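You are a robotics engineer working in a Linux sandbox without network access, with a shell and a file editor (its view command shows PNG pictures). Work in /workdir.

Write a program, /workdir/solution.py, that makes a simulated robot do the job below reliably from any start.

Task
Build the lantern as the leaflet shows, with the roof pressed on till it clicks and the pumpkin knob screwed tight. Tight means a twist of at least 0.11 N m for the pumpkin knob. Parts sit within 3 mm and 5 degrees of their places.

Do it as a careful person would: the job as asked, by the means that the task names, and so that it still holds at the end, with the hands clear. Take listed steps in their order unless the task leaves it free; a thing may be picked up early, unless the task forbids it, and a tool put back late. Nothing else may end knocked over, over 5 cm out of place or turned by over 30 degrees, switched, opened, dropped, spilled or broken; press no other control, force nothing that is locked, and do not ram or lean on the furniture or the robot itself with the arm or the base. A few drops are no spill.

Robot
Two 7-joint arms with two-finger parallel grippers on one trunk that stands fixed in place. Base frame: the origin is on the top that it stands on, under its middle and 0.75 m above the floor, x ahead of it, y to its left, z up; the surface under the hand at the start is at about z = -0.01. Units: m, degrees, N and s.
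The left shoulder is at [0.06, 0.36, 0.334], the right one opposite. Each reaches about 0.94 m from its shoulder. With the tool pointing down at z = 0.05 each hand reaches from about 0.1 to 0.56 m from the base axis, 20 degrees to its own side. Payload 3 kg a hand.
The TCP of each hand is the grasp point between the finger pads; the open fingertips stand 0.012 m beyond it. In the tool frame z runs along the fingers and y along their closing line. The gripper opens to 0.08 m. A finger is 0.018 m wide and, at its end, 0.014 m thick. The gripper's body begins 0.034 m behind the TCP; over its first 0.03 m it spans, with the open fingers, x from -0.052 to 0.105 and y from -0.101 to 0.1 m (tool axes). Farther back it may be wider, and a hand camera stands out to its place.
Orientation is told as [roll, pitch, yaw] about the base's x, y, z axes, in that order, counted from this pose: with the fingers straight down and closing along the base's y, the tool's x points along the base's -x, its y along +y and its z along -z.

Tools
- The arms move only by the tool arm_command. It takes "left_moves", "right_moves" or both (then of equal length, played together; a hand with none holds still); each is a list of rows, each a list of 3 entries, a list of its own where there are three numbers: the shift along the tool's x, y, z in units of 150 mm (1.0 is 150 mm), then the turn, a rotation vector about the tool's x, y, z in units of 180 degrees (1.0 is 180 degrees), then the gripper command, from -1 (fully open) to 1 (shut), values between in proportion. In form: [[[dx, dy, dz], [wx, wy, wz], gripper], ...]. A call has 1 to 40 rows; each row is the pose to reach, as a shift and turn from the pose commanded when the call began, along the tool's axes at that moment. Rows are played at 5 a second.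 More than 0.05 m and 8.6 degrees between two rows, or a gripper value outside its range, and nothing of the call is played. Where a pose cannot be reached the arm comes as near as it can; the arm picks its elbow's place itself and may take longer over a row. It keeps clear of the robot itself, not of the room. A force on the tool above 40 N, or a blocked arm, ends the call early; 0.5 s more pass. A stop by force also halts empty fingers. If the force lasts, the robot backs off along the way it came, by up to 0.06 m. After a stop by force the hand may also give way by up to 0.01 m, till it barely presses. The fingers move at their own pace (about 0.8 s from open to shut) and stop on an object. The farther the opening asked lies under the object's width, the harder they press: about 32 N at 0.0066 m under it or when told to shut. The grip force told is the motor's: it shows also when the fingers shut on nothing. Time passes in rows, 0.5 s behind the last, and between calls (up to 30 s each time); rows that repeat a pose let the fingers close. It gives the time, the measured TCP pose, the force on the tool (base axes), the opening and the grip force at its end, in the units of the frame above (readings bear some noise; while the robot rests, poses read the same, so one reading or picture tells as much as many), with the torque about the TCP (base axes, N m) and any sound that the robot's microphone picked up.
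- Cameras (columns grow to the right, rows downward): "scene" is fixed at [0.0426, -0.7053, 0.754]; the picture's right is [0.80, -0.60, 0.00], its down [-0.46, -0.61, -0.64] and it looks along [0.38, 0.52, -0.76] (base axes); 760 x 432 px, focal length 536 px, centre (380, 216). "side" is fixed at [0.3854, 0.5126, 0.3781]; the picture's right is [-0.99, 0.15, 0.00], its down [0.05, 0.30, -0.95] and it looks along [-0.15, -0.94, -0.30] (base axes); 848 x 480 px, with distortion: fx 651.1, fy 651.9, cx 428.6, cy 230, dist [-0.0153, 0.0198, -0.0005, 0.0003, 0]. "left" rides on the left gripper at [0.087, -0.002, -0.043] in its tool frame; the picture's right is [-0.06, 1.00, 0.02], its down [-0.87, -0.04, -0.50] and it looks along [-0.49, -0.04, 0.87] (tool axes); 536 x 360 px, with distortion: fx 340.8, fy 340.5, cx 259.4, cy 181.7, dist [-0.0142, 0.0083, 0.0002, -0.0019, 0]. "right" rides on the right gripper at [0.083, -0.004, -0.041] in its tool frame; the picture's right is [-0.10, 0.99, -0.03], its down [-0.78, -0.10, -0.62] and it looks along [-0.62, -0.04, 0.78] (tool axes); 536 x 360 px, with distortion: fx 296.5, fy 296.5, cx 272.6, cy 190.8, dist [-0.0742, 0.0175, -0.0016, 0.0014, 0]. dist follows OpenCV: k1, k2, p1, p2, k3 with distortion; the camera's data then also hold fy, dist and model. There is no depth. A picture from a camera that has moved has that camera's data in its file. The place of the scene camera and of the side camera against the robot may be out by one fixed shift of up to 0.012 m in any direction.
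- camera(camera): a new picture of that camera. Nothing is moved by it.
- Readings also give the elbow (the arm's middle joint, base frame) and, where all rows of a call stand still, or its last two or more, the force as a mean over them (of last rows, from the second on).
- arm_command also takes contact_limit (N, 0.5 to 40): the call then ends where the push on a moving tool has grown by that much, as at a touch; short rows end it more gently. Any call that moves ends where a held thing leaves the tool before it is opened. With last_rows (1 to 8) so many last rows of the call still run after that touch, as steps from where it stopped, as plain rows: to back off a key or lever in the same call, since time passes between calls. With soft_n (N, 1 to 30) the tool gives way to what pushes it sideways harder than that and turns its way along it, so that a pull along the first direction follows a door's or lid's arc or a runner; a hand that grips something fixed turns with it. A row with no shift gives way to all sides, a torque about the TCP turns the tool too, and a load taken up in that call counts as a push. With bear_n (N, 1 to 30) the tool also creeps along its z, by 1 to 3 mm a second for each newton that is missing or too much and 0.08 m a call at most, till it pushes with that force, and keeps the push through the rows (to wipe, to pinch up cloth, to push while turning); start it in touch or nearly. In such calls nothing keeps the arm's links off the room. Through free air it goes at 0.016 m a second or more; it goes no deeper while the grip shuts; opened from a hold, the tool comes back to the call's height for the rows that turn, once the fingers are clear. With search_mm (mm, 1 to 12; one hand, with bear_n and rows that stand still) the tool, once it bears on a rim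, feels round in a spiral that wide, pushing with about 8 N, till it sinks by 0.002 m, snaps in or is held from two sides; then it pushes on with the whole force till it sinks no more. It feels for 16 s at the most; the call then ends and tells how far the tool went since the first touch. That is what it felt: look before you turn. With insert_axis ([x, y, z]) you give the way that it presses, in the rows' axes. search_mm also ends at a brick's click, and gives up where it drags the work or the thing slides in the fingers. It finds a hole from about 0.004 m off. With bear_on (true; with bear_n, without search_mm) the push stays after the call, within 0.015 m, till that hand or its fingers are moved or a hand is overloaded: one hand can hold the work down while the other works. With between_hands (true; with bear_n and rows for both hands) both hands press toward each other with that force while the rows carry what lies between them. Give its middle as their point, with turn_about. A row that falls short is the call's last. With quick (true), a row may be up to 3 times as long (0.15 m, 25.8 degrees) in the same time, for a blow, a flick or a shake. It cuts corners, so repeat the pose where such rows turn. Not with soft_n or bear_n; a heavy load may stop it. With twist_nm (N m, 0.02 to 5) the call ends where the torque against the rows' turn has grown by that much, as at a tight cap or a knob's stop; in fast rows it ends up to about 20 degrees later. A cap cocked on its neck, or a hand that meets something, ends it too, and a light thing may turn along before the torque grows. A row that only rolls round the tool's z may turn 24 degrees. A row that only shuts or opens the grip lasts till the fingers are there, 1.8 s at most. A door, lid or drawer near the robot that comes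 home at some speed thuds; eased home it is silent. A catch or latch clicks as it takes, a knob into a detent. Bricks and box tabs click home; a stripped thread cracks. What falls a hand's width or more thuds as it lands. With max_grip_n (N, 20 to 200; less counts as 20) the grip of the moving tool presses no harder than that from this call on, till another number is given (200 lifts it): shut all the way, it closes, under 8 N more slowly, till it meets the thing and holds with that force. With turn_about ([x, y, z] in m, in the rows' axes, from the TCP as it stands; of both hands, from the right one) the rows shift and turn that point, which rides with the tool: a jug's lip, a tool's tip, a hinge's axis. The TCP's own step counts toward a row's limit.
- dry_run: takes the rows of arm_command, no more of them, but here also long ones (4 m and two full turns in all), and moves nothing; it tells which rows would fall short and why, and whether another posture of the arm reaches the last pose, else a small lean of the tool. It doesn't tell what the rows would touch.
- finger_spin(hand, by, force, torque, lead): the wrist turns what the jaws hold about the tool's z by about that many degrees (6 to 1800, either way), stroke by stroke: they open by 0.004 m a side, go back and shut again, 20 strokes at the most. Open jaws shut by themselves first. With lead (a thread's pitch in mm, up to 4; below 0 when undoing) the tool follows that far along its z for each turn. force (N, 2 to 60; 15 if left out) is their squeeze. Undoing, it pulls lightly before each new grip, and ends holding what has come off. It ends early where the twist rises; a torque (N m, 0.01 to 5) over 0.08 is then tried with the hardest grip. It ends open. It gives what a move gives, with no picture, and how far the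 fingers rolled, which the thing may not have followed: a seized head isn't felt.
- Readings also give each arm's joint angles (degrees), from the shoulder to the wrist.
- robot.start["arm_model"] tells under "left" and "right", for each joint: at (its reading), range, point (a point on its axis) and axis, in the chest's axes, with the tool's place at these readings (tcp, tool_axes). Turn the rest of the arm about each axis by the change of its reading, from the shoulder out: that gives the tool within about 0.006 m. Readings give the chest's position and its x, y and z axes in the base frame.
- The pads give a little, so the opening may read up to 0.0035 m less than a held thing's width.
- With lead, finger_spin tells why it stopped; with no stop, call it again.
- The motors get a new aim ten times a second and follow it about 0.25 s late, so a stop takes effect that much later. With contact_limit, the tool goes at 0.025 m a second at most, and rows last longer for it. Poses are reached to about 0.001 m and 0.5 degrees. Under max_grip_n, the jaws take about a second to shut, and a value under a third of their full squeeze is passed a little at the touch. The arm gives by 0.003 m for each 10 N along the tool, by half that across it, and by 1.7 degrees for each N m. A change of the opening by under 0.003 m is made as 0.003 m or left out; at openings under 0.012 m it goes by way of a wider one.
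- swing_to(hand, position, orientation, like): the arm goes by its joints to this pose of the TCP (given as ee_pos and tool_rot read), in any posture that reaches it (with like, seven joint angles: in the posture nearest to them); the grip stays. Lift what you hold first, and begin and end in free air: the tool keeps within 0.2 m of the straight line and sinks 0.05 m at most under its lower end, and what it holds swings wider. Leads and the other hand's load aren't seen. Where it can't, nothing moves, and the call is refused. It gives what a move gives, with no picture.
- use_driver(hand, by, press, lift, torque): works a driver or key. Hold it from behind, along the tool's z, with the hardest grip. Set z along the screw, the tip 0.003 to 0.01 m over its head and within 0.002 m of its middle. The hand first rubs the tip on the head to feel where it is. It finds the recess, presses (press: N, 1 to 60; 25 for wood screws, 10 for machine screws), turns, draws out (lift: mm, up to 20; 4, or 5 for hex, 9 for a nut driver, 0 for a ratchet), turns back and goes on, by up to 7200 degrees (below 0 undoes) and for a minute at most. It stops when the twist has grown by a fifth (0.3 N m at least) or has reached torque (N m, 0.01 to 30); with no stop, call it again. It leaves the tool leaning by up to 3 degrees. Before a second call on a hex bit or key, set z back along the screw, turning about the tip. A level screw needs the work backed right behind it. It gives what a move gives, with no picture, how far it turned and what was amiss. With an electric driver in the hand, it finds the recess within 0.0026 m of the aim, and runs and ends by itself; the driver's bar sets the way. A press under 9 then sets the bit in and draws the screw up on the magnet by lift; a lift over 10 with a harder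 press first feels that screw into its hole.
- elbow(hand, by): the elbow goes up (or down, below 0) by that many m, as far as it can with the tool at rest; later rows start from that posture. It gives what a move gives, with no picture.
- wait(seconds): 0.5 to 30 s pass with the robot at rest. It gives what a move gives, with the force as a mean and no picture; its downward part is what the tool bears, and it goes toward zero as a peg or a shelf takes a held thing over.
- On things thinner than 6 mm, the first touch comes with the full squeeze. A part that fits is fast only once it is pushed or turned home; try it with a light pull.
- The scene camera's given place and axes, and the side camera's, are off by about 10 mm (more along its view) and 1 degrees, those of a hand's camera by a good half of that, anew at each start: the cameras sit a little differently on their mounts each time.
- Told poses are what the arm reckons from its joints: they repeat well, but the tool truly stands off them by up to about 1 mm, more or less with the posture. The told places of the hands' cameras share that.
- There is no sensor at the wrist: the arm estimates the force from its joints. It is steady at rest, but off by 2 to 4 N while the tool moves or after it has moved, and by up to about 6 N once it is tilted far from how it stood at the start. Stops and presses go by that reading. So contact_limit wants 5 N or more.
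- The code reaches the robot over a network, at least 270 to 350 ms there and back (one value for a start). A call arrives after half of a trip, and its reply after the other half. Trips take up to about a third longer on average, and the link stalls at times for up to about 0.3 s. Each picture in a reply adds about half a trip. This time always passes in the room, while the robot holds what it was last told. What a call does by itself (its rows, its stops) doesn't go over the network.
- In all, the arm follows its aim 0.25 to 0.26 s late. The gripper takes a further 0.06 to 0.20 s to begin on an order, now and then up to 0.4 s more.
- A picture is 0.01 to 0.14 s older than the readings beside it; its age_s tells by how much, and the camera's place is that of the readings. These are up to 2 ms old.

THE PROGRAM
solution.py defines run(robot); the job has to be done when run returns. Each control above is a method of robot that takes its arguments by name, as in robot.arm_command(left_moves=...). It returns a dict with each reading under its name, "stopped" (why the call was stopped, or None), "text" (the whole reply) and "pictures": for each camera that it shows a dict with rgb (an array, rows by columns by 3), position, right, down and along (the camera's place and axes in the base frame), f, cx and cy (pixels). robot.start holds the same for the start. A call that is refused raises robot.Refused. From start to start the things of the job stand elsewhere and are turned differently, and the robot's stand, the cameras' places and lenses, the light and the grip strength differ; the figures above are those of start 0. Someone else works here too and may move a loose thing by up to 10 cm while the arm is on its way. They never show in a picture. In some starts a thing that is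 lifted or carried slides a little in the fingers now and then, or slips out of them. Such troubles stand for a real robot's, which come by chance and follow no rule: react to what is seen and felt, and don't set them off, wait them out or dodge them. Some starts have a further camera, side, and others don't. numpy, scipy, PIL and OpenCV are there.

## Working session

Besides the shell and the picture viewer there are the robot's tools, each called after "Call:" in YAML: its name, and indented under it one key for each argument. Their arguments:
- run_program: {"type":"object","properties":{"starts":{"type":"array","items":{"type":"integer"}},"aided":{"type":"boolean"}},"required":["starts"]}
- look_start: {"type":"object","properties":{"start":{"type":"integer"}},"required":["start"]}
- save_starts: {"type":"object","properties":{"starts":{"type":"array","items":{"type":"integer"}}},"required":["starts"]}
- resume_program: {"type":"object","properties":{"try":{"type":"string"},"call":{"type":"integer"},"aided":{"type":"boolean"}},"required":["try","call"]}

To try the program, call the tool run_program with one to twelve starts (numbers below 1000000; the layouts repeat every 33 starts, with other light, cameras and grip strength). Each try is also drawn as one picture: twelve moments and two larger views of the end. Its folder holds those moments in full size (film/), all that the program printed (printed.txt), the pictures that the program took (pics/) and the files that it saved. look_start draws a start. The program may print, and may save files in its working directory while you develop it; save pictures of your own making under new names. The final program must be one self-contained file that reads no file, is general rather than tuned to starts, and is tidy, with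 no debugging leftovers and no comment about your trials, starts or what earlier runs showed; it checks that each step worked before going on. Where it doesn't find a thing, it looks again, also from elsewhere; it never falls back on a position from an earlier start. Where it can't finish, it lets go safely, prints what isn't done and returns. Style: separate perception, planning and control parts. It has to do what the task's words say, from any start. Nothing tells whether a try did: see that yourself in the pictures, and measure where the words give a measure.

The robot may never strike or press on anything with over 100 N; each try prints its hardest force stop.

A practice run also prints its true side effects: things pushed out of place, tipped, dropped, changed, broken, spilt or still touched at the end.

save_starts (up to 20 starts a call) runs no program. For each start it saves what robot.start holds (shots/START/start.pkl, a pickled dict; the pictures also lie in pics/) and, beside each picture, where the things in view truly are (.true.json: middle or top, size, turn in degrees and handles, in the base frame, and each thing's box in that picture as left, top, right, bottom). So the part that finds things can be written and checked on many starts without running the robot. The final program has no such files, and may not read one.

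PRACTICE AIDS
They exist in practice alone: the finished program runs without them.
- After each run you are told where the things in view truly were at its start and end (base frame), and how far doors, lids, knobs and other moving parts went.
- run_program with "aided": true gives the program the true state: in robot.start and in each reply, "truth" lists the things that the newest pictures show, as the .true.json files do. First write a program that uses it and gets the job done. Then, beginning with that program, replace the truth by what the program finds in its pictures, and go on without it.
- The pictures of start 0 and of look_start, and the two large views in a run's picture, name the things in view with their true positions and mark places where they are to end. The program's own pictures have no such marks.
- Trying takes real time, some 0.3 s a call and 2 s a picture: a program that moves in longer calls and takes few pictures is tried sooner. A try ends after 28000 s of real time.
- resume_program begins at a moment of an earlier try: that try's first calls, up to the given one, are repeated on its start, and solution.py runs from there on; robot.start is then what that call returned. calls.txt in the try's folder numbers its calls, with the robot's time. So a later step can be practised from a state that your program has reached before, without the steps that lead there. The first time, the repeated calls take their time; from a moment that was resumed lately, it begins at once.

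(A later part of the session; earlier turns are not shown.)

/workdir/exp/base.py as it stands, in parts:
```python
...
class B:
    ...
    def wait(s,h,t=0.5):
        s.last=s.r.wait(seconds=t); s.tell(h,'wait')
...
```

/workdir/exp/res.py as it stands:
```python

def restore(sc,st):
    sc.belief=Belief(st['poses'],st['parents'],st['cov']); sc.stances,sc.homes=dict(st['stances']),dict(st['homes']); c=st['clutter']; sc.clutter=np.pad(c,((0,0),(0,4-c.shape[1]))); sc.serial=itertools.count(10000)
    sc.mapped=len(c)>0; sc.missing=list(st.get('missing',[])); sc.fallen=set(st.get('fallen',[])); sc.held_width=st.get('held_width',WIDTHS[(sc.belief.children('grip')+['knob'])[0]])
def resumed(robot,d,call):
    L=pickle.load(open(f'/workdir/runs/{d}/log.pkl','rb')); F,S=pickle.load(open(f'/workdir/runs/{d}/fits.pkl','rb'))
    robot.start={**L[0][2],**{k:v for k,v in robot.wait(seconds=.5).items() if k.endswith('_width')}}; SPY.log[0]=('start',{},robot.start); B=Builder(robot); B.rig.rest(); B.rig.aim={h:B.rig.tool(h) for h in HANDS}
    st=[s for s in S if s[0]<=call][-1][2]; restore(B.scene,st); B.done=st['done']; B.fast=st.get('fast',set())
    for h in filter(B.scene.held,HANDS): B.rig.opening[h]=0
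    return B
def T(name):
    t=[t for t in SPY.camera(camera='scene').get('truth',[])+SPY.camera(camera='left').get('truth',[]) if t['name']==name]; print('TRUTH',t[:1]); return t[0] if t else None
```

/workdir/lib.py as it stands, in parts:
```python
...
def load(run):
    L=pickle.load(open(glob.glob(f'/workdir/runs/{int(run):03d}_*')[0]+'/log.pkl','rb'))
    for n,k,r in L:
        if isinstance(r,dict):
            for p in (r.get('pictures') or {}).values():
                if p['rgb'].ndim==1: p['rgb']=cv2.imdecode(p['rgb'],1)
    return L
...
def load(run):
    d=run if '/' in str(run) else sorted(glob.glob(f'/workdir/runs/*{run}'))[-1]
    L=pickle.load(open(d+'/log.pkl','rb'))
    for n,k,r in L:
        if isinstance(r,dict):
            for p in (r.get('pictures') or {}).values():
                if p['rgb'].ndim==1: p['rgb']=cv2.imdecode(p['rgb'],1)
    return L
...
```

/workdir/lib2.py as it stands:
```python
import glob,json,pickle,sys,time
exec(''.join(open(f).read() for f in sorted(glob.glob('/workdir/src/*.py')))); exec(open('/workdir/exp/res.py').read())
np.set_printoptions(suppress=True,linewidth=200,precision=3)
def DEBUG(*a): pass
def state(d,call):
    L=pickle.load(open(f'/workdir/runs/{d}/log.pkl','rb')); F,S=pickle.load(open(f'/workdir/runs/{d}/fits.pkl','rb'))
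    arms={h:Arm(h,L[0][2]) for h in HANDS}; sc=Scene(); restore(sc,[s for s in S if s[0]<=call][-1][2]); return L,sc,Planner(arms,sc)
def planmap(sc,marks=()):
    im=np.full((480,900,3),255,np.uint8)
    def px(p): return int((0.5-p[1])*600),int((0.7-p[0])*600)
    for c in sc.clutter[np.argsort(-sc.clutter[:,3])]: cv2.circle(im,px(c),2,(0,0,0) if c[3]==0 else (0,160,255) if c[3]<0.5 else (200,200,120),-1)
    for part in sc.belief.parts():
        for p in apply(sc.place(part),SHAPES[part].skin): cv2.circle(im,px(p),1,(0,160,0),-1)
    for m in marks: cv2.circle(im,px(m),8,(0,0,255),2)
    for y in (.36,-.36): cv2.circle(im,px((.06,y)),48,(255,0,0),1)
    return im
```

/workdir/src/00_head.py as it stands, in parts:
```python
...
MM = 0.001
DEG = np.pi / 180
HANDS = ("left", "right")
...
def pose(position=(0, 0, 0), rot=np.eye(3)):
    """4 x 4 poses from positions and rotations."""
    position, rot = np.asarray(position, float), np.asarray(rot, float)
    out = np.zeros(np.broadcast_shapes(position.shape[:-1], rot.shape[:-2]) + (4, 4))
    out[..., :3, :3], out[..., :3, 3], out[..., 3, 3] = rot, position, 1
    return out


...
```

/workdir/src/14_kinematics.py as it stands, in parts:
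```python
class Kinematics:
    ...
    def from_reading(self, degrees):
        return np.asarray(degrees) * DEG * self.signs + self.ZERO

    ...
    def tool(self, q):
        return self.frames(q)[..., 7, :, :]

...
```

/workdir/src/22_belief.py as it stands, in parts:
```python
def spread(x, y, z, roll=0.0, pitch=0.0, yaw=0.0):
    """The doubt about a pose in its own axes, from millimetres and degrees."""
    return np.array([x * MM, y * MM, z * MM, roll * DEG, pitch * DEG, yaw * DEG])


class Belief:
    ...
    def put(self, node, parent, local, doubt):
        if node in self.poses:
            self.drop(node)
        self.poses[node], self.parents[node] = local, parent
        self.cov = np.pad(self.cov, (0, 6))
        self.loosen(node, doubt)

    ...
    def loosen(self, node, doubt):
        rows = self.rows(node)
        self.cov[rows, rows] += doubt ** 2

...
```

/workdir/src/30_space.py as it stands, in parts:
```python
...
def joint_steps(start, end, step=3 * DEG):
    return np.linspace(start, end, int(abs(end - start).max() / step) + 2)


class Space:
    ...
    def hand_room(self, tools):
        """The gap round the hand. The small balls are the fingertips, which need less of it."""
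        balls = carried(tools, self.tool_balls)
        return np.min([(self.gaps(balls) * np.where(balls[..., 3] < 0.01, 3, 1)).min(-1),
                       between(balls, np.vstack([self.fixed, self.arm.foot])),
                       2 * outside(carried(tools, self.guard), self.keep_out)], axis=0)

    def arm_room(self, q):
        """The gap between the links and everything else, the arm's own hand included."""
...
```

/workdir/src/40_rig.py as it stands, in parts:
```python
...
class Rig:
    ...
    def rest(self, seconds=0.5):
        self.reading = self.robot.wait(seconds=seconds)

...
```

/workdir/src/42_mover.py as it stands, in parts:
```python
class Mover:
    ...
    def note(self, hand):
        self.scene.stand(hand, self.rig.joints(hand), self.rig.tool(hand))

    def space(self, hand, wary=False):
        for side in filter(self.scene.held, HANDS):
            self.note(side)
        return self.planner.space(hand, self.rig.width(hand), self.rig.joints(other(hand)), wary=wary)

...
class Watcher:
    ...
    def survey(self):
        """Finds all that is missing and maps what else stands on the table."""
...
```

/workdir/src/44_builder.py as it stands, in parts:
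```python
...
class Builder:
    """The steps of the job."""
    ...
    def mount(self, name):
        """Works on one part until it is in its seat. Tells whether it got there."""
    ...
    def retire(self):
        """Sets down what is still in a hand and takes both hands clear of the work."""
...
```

```bash
cd /workdir && cat ov.py | head -30; python3 ov.py 58_379 31 63 && ls v/ | head; cat > /tmp/t8.py <<'E'
exec(open('/workdir/lib2.py').read())
L,sc,P=state('058_start379',10)
A=P.arms['left']
sp=P.space('left',0.035)
Q=[A.from_reading(L[k][2]['left_joint angles']) for k in (14,15,17,18,19)]
print(L[18][1])
for a,b in zip(Q,Q[1:]):
    qq=joint_steps(a,b,2*DEG); print((sp.hand_room(A.tool(qq))/MM).round(), (sp.arm_room(qq)/MM).round()); print((A.tool(qq)[::3,:3,3]/MM).round().tolist())
print(L[18][2]['text'])
E
python3 /tmp/t8.py
```

```text
"""ov.py RUN n1 n2 ... : overlays of the last fit at call n (or raw picture)"""
from lib import *
os.system("rm -f v/a.png")
run=sys.argv[1]; d=rundir(run); L=load(d); F,S=pickle.load(open(d+'/fits.pkl','rb')); ims=[]
rig=Rig(Fake(L[0][2]))
for n in map(int,sys.argv[2:]):
    f=[f for f in F if f[0]>=n]; 
    if not f or f[0][0]>n+3:
        while L[n][0]!='camera': n+=1
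        im=cv2.resize(list(L[n][2]['pictures'].values())[0]['rgb'][...,::-1],None,fx=2,fy=2); cv2.putText(im,str(n),(3,22),0,.8,(0,255,255),2); ims.append(im); continue
    n=f[0][0]; f=[x for x in f if x[0]==n][-1]; b=Belief(f[1],f[2],np.zeros((6*len(f[1]),)*2))
    for j,(h,st) in enumerate(f[3]):
        k=n-len(f[3])+1+j; rig.reading=[r for c,_,r in L[:k] if isinstance(r,dict) and 'left_ee_pos' in r][-1]
        v=View(L[k][2]['pictures'][h],h,st,rig.arms[h].bracket,rig.balls(),b.places()); im=draw(b,v); cv2.putText(im,f'{k} {h}',(3,22),0,.8,(0,255,255),2); ims.append(im)
mont(ims,'v/a.png',2 if len(ims)<7 else 3,900 if len(ims)<7 else 620)
a.jpg
a.png
b.png
b100.pkl
b103.pkl
b105.pkl
b109.pkl
b111.pkl
b116.pkl
b125.pkl
{'hand': 'left', 'position': [0.14990223375078565, 0.09037496496341232, 0.10045402720953261], 'orientation': [-10.563376091804932, 9.186428181216796, 59.439760035565634], 'like': [-27.816921494209712, 1.1224066296529382, 118.00060854426351, 164.0, 120.7913540787414, -6.38851045038267, 28.778383050896007]}
[35. 33. 31. 29. 28. 26. 25. 24. 23. 22. 21. 20. 20.] [30. 31. 32. 33. 34. 36. 37. 38. 40. 40. 40. 40. 38.]
[[100.0, 146.0, 146.0], [105.0, 138.0, 144.0], [110.0, 131.0, 141.0], [115.0, 124.0, 138.0], [119.0, 118.0, 134.0]]
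[20. 22. 23. 25. 26. 28. 29. 30. 31.] [38. 37. 37. 37. 38. 37. 35. 34. 33.]
[[119.0, 118.0, 134.0], [108.0, 128.0, 143.0], [101.0, 136.0, 154.0]]
[31. 28. 25. 22. 20. 19. 19. 20. 21. 23. 26. 27. 27. 27.] [33. 33. 34. 34. 32. 31. 31. 30. 30. 31. 32. 33. 34. 36.]
[[99.0, 139.0, 162.0], [111.0, 126.0, 145.0], [123.0, 113.0, 129.0], [135.0, 103.0, 115.0], [147.0, 94.0, 104.0]]
[27. 26. 26. 26. 27. 22. 18. 20. 27. 32. 35. 38. 40. 40. 40. 40. 40. 40. 40. 40. 40. 40. 40. 40. 40. 40. 40. 40. 40. 40. 40. 40. 40. 40.] [36. 40. 40. 40. 40. 40. 40. 40. 40. 40. 40. 40. 40. 40. 40. 40. 40. 40. 40. 40. 40. 40. 40. 40. 40. 40. 40. 40. 40. 40. 40. 40. 40. 40.]
[[150.0, 91.0, 100.0], [178.0, 67.0, 104.0], [209.0, 46.0, 111.0], [243.0, 29.0, 121.0], [279.0, 17.0, 135.0], [315.0, 10.0, 152.0], [352.0, 9.0, 172.0], [388.0, 14.0, 196.0], [423.0, 25.0, 222.0], [454.0, 41.0, 250.0], [482.0, 63.0, 281.0], [506.0, 90.0, 313.0]]
time: 1209.2
left_ee_pos: [0.1502, 0.0906, 0.1007]
left_tool_rot: [-10.3, 9.2, 59.5]
left_contact_force: [-1.9, 1.2, -1.8]
left_torque: [-0.26, -0.03, -0.03]
left_gripper_width: 0.0348
left_gripper_force: 36.0
left_joint angles: [-28.9, 1.6, 119.1, 164.5, 118.8, -6.5, 30.9]
left_elbow: [0.0671, 0.2819, 0.651]
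right_ee_pos: [-0.0117, -0.7637, 0.9049]
right_tool_rot: [0.1, -40.1, -100.1]
right_contact_force: [-1.4, 0.9, -1.5]
right_torque: [-0.18, 0.0, -0.01]
right_gripper_width: 0.0801
right_gripper_force: 0.0
right_joint angles: [-101.7, -10.2, 1.1, 50.3, 0.6, 99.8, -0.2]
right_elbow: [0.0559, -0.3849, 0.6598]
chest position: [-0.0001, 0.0001, 0.3339]
chest axes: [[1.0, 0.0, 0.0], [0.0, 1.0, 0.0], [0.0, 0.0, 1.0]]
```

View /workdir/v/a.png

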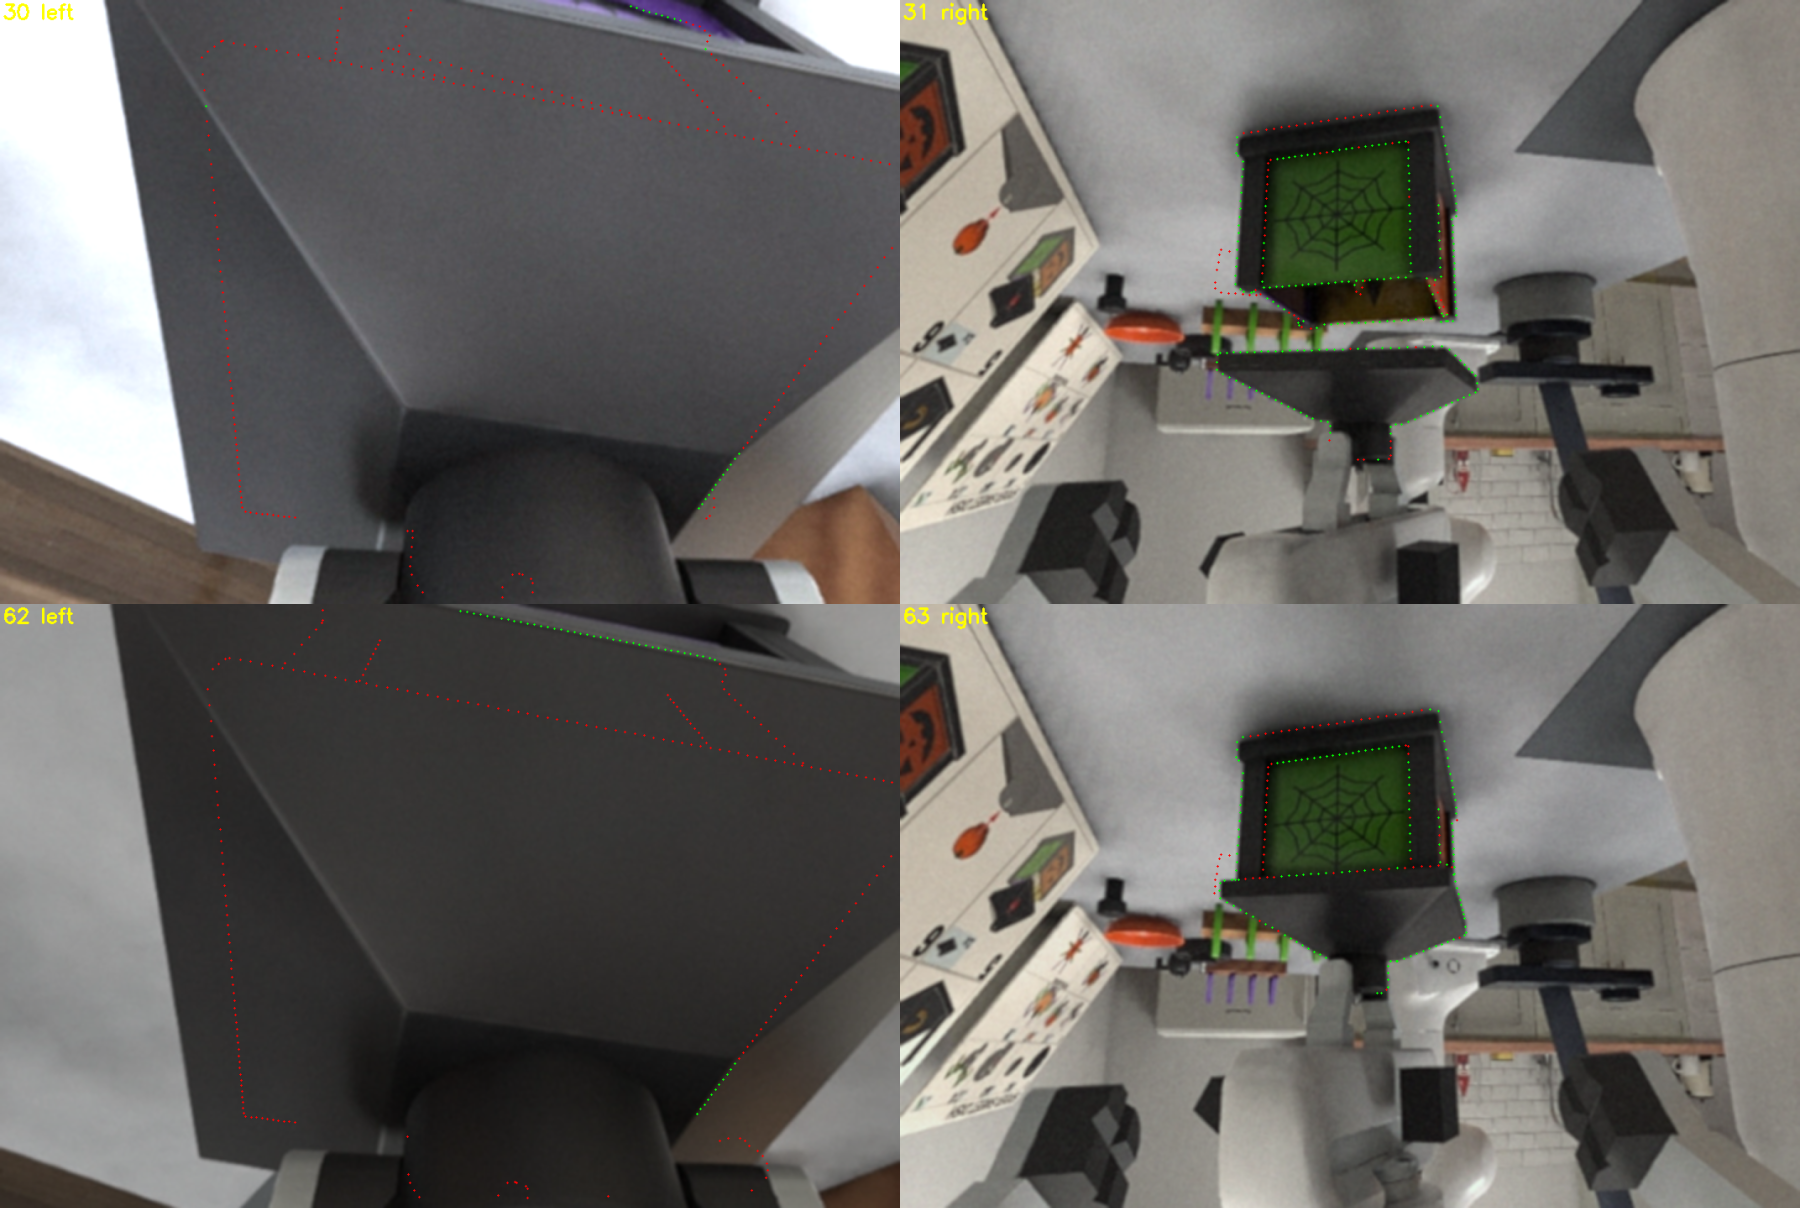

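```bash
cd /workdir && sed -n '388,392p' runs/056_start379/calls.txt; cat > exp/x5.py <<'E'

def _run(robot):
    start=pickle.load(open('/workdir/shots/379/start.pkl','rb')); F,S=pickle.load(open('/workdir/runs/056_start346/fits.pkl','rb'))
    robot.start={**start,**{k:v for k,v in robot.wait(seconds=.5).items() if k.endswith('_width')}}; SPY.log[0]=('start',{},robot.start)
    B=Builder(robot); B.rig.rest(); B.rig.aim={h:B.rig.tool(h) for h in HANDS}; sc=B.scene
    st=[s for s in S if s[0]<=807][-1][2]; restore(sc,st); B.done=st['done']
    for h in HANDS:
        sc.belief.put(h,None,pose(),spread(4,4,5,.5,.5,.5)); B.mover.note(h)
    sc.belief.loosen('table',spread(0,0,8)); sc.belief.poses['table']=pose((0,0,-0.001)); sc.clutter=sc.clutter+(0,0,.006,0)
    sc.missing=['frame','roof','knob']
    B.watcher.survey()
    vp=B.planner.viewpoints
    def only_far(hand,q,others,targets,distance,wish):
        r=vp(hand,q,others,targets,distance,wish)
        return [p for p in r if p[0]>0] if distance==0.19 else r
    B.planner.viewpoints=only_far
    B.MOST_STEPS=12
    B.mount('roof'); B.retire(); print(B.done)
E
./mk exp/dev.py exp/res.py exp/x5.py
```

```text
388 698.4 s wait
389 698.8 s camera
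390 699.5 s camera
391 712.0 s arm_command
392 714.9 s swing_to
```

Call:
resume_program:
  try: "056_start379"
  call: 390
  aided: true

```text
start 379: the program ran to its end; ended at 1036 s after 178 calls; force stops 0; side effects: none; picture: runs/059_start379/film.png
truly, at the start (base frame, m): lantern frame middle [0.248, -0.222, 0.046], turned -66.0 degrees; battery candle middle [0.07, -0.231, 0.035], turned -66.0 degrees; orange pane middle [0.151, 0.012, 0.044], turned 83.0 degrees; green pane middle [0.197, 0.007, 0.044], turned -97.0 degrees; purple pane middle [0.288, -0.005, 0.044], turned -97.0 degrees; yellow pane middle [0.247, 0.0, 0.044], turned 83.0 degrees; lantern roof middle [0.307, -0.422, 0.031], turned -9.0 degrees; pumpkin knob middle [0.139, -0.474, 0.014], turned 54.0 degrees; skeleton arm middle [0.192, -0.564, 0.095], turned -96.0 degrees; skeleton arm middle [0.148, -0.56, 0.095], turned -96.0 degrees; lantern leaflet middle [0.524, -0.28, 0.132], turned -96.0 degrees; thumb knob middle [0.463, 0.047, 0.019], turned 72.0 degrees; limb holder middle [0.147, -0.564, 0.035], turned -96.0 degrees; skeleton leaflet middle [0.319, -0.76, 0.132], turned -104.0 degrees; skeleton leg middle [0.073, -0.532, 0.044], turned -96.0 degrees; skeleton leg middle [0.068, -0.579, 0.044], turned -96.0 degrees
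truly, at the end (base frame, m): lantern frame middle [0.248, -0.222, 0.046], turned -66.0 degrees; battery candle middle [0.247, -0.223, 0.049], turned -117.0 degrees; orange pane middle [0.204, -0.242, 0.052], turned 114.0 degrees; green pane middle [0.267, -0.266, 0.052], turned 24.0 degrees; purple pane middle [0.291, -0.202, 0.052], turned -66.0 degrees; yellow pane middle [0.228, -0.178, 0.052], turned -156.0 degrees; lantern roof middle [0.248, -0.222, 0.116], turned 24.0 degrees; pumpkin knob middle [0.139, -0.474, 0.014], turned 54.0 degrees; pane holder middle [0.222, 0.003, 0.009], turned -97.0 degrees; lantern leaflet middle [0.524, -0.28, 0.132], turned -96.0 degrees; skeleton arm middle [0.192, -0.564, 0.095], turned -96.0 degrees; skeleton arm middle [0.148, -0.56, 0.095], turned -96.0 degrees; skeleton leg middle [0.073, -0.532, 0.044], turned -96.0 degrees; thumb knob middle [0.463, 0.047, 0.019], turned 72.0 degrees; limb holder middle [0.147, -0.564, 0.035], turned -96.0 degrees; green spider leg middle [0.281, 0.164, 0.032], turned -96.0 degrees
```

```bash
cd /workdir && d=$(ls -d runs/*_start379 | tail -1); echo $d; grep -E "STEP|Setback|depth|stopped|seated|PLAN|CRASH" $d/printed.txt | cut -c1-200; grep -n "True" $d/printed.txt | head
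```

```text
runs/059_start379
STEP roof at 70 cpu 27
  PLAN roof [('left', 'roof', 3.0, 35, [0.0, 0.0, 49.0], [-0.3, 0.2, -0.9], [-63, 72, -13, -49, -7, 130, 67]), ('left', 'roof', 3.0, 35, [0.0, 0.0, 49.0], [-0.3, 0.2, -0.9], [-63, 72, -13, -49, -7, 13
STEP roof at 84 cpu 39
STEP roof at 92 cpu 39
  PLAN roof [('left', 'roof', 1.7, 35, [0.0, 0.0, 47.0], [0.0, 0.0, -1.0], [-58, 78, -37, -43, 39, 112, 51]), None]
STEP roof at 104 cpu 44
Setback: the frame was not where it had been
STEP roof at 113 cpu 55
STEP roof at 122 cpu 60
  depth roof [[0.97, -0.31, 4.11], [0.86, -0.36, 3.98], [0.89, -0.28, 3.81], [0.94, -0.39, 4.28]]
  seated roof [[0.51, -0.38, -0.11], [0.38, -0.07, 0.12], [0.6, -0.16, 0.09], [0.29, -0.29, -0.08]]
167:  route right True 3
```

```bash
cd /workdir && ./mk && awk 'length>120' solution.py; grep -c DEBUG solution.py; md5sum solution.py; cp solution.py old/final_060.py; cp -r src old/src_060
```

```text
0
899c9b232ac804024c933fa4d28e6e81  solution.py
```

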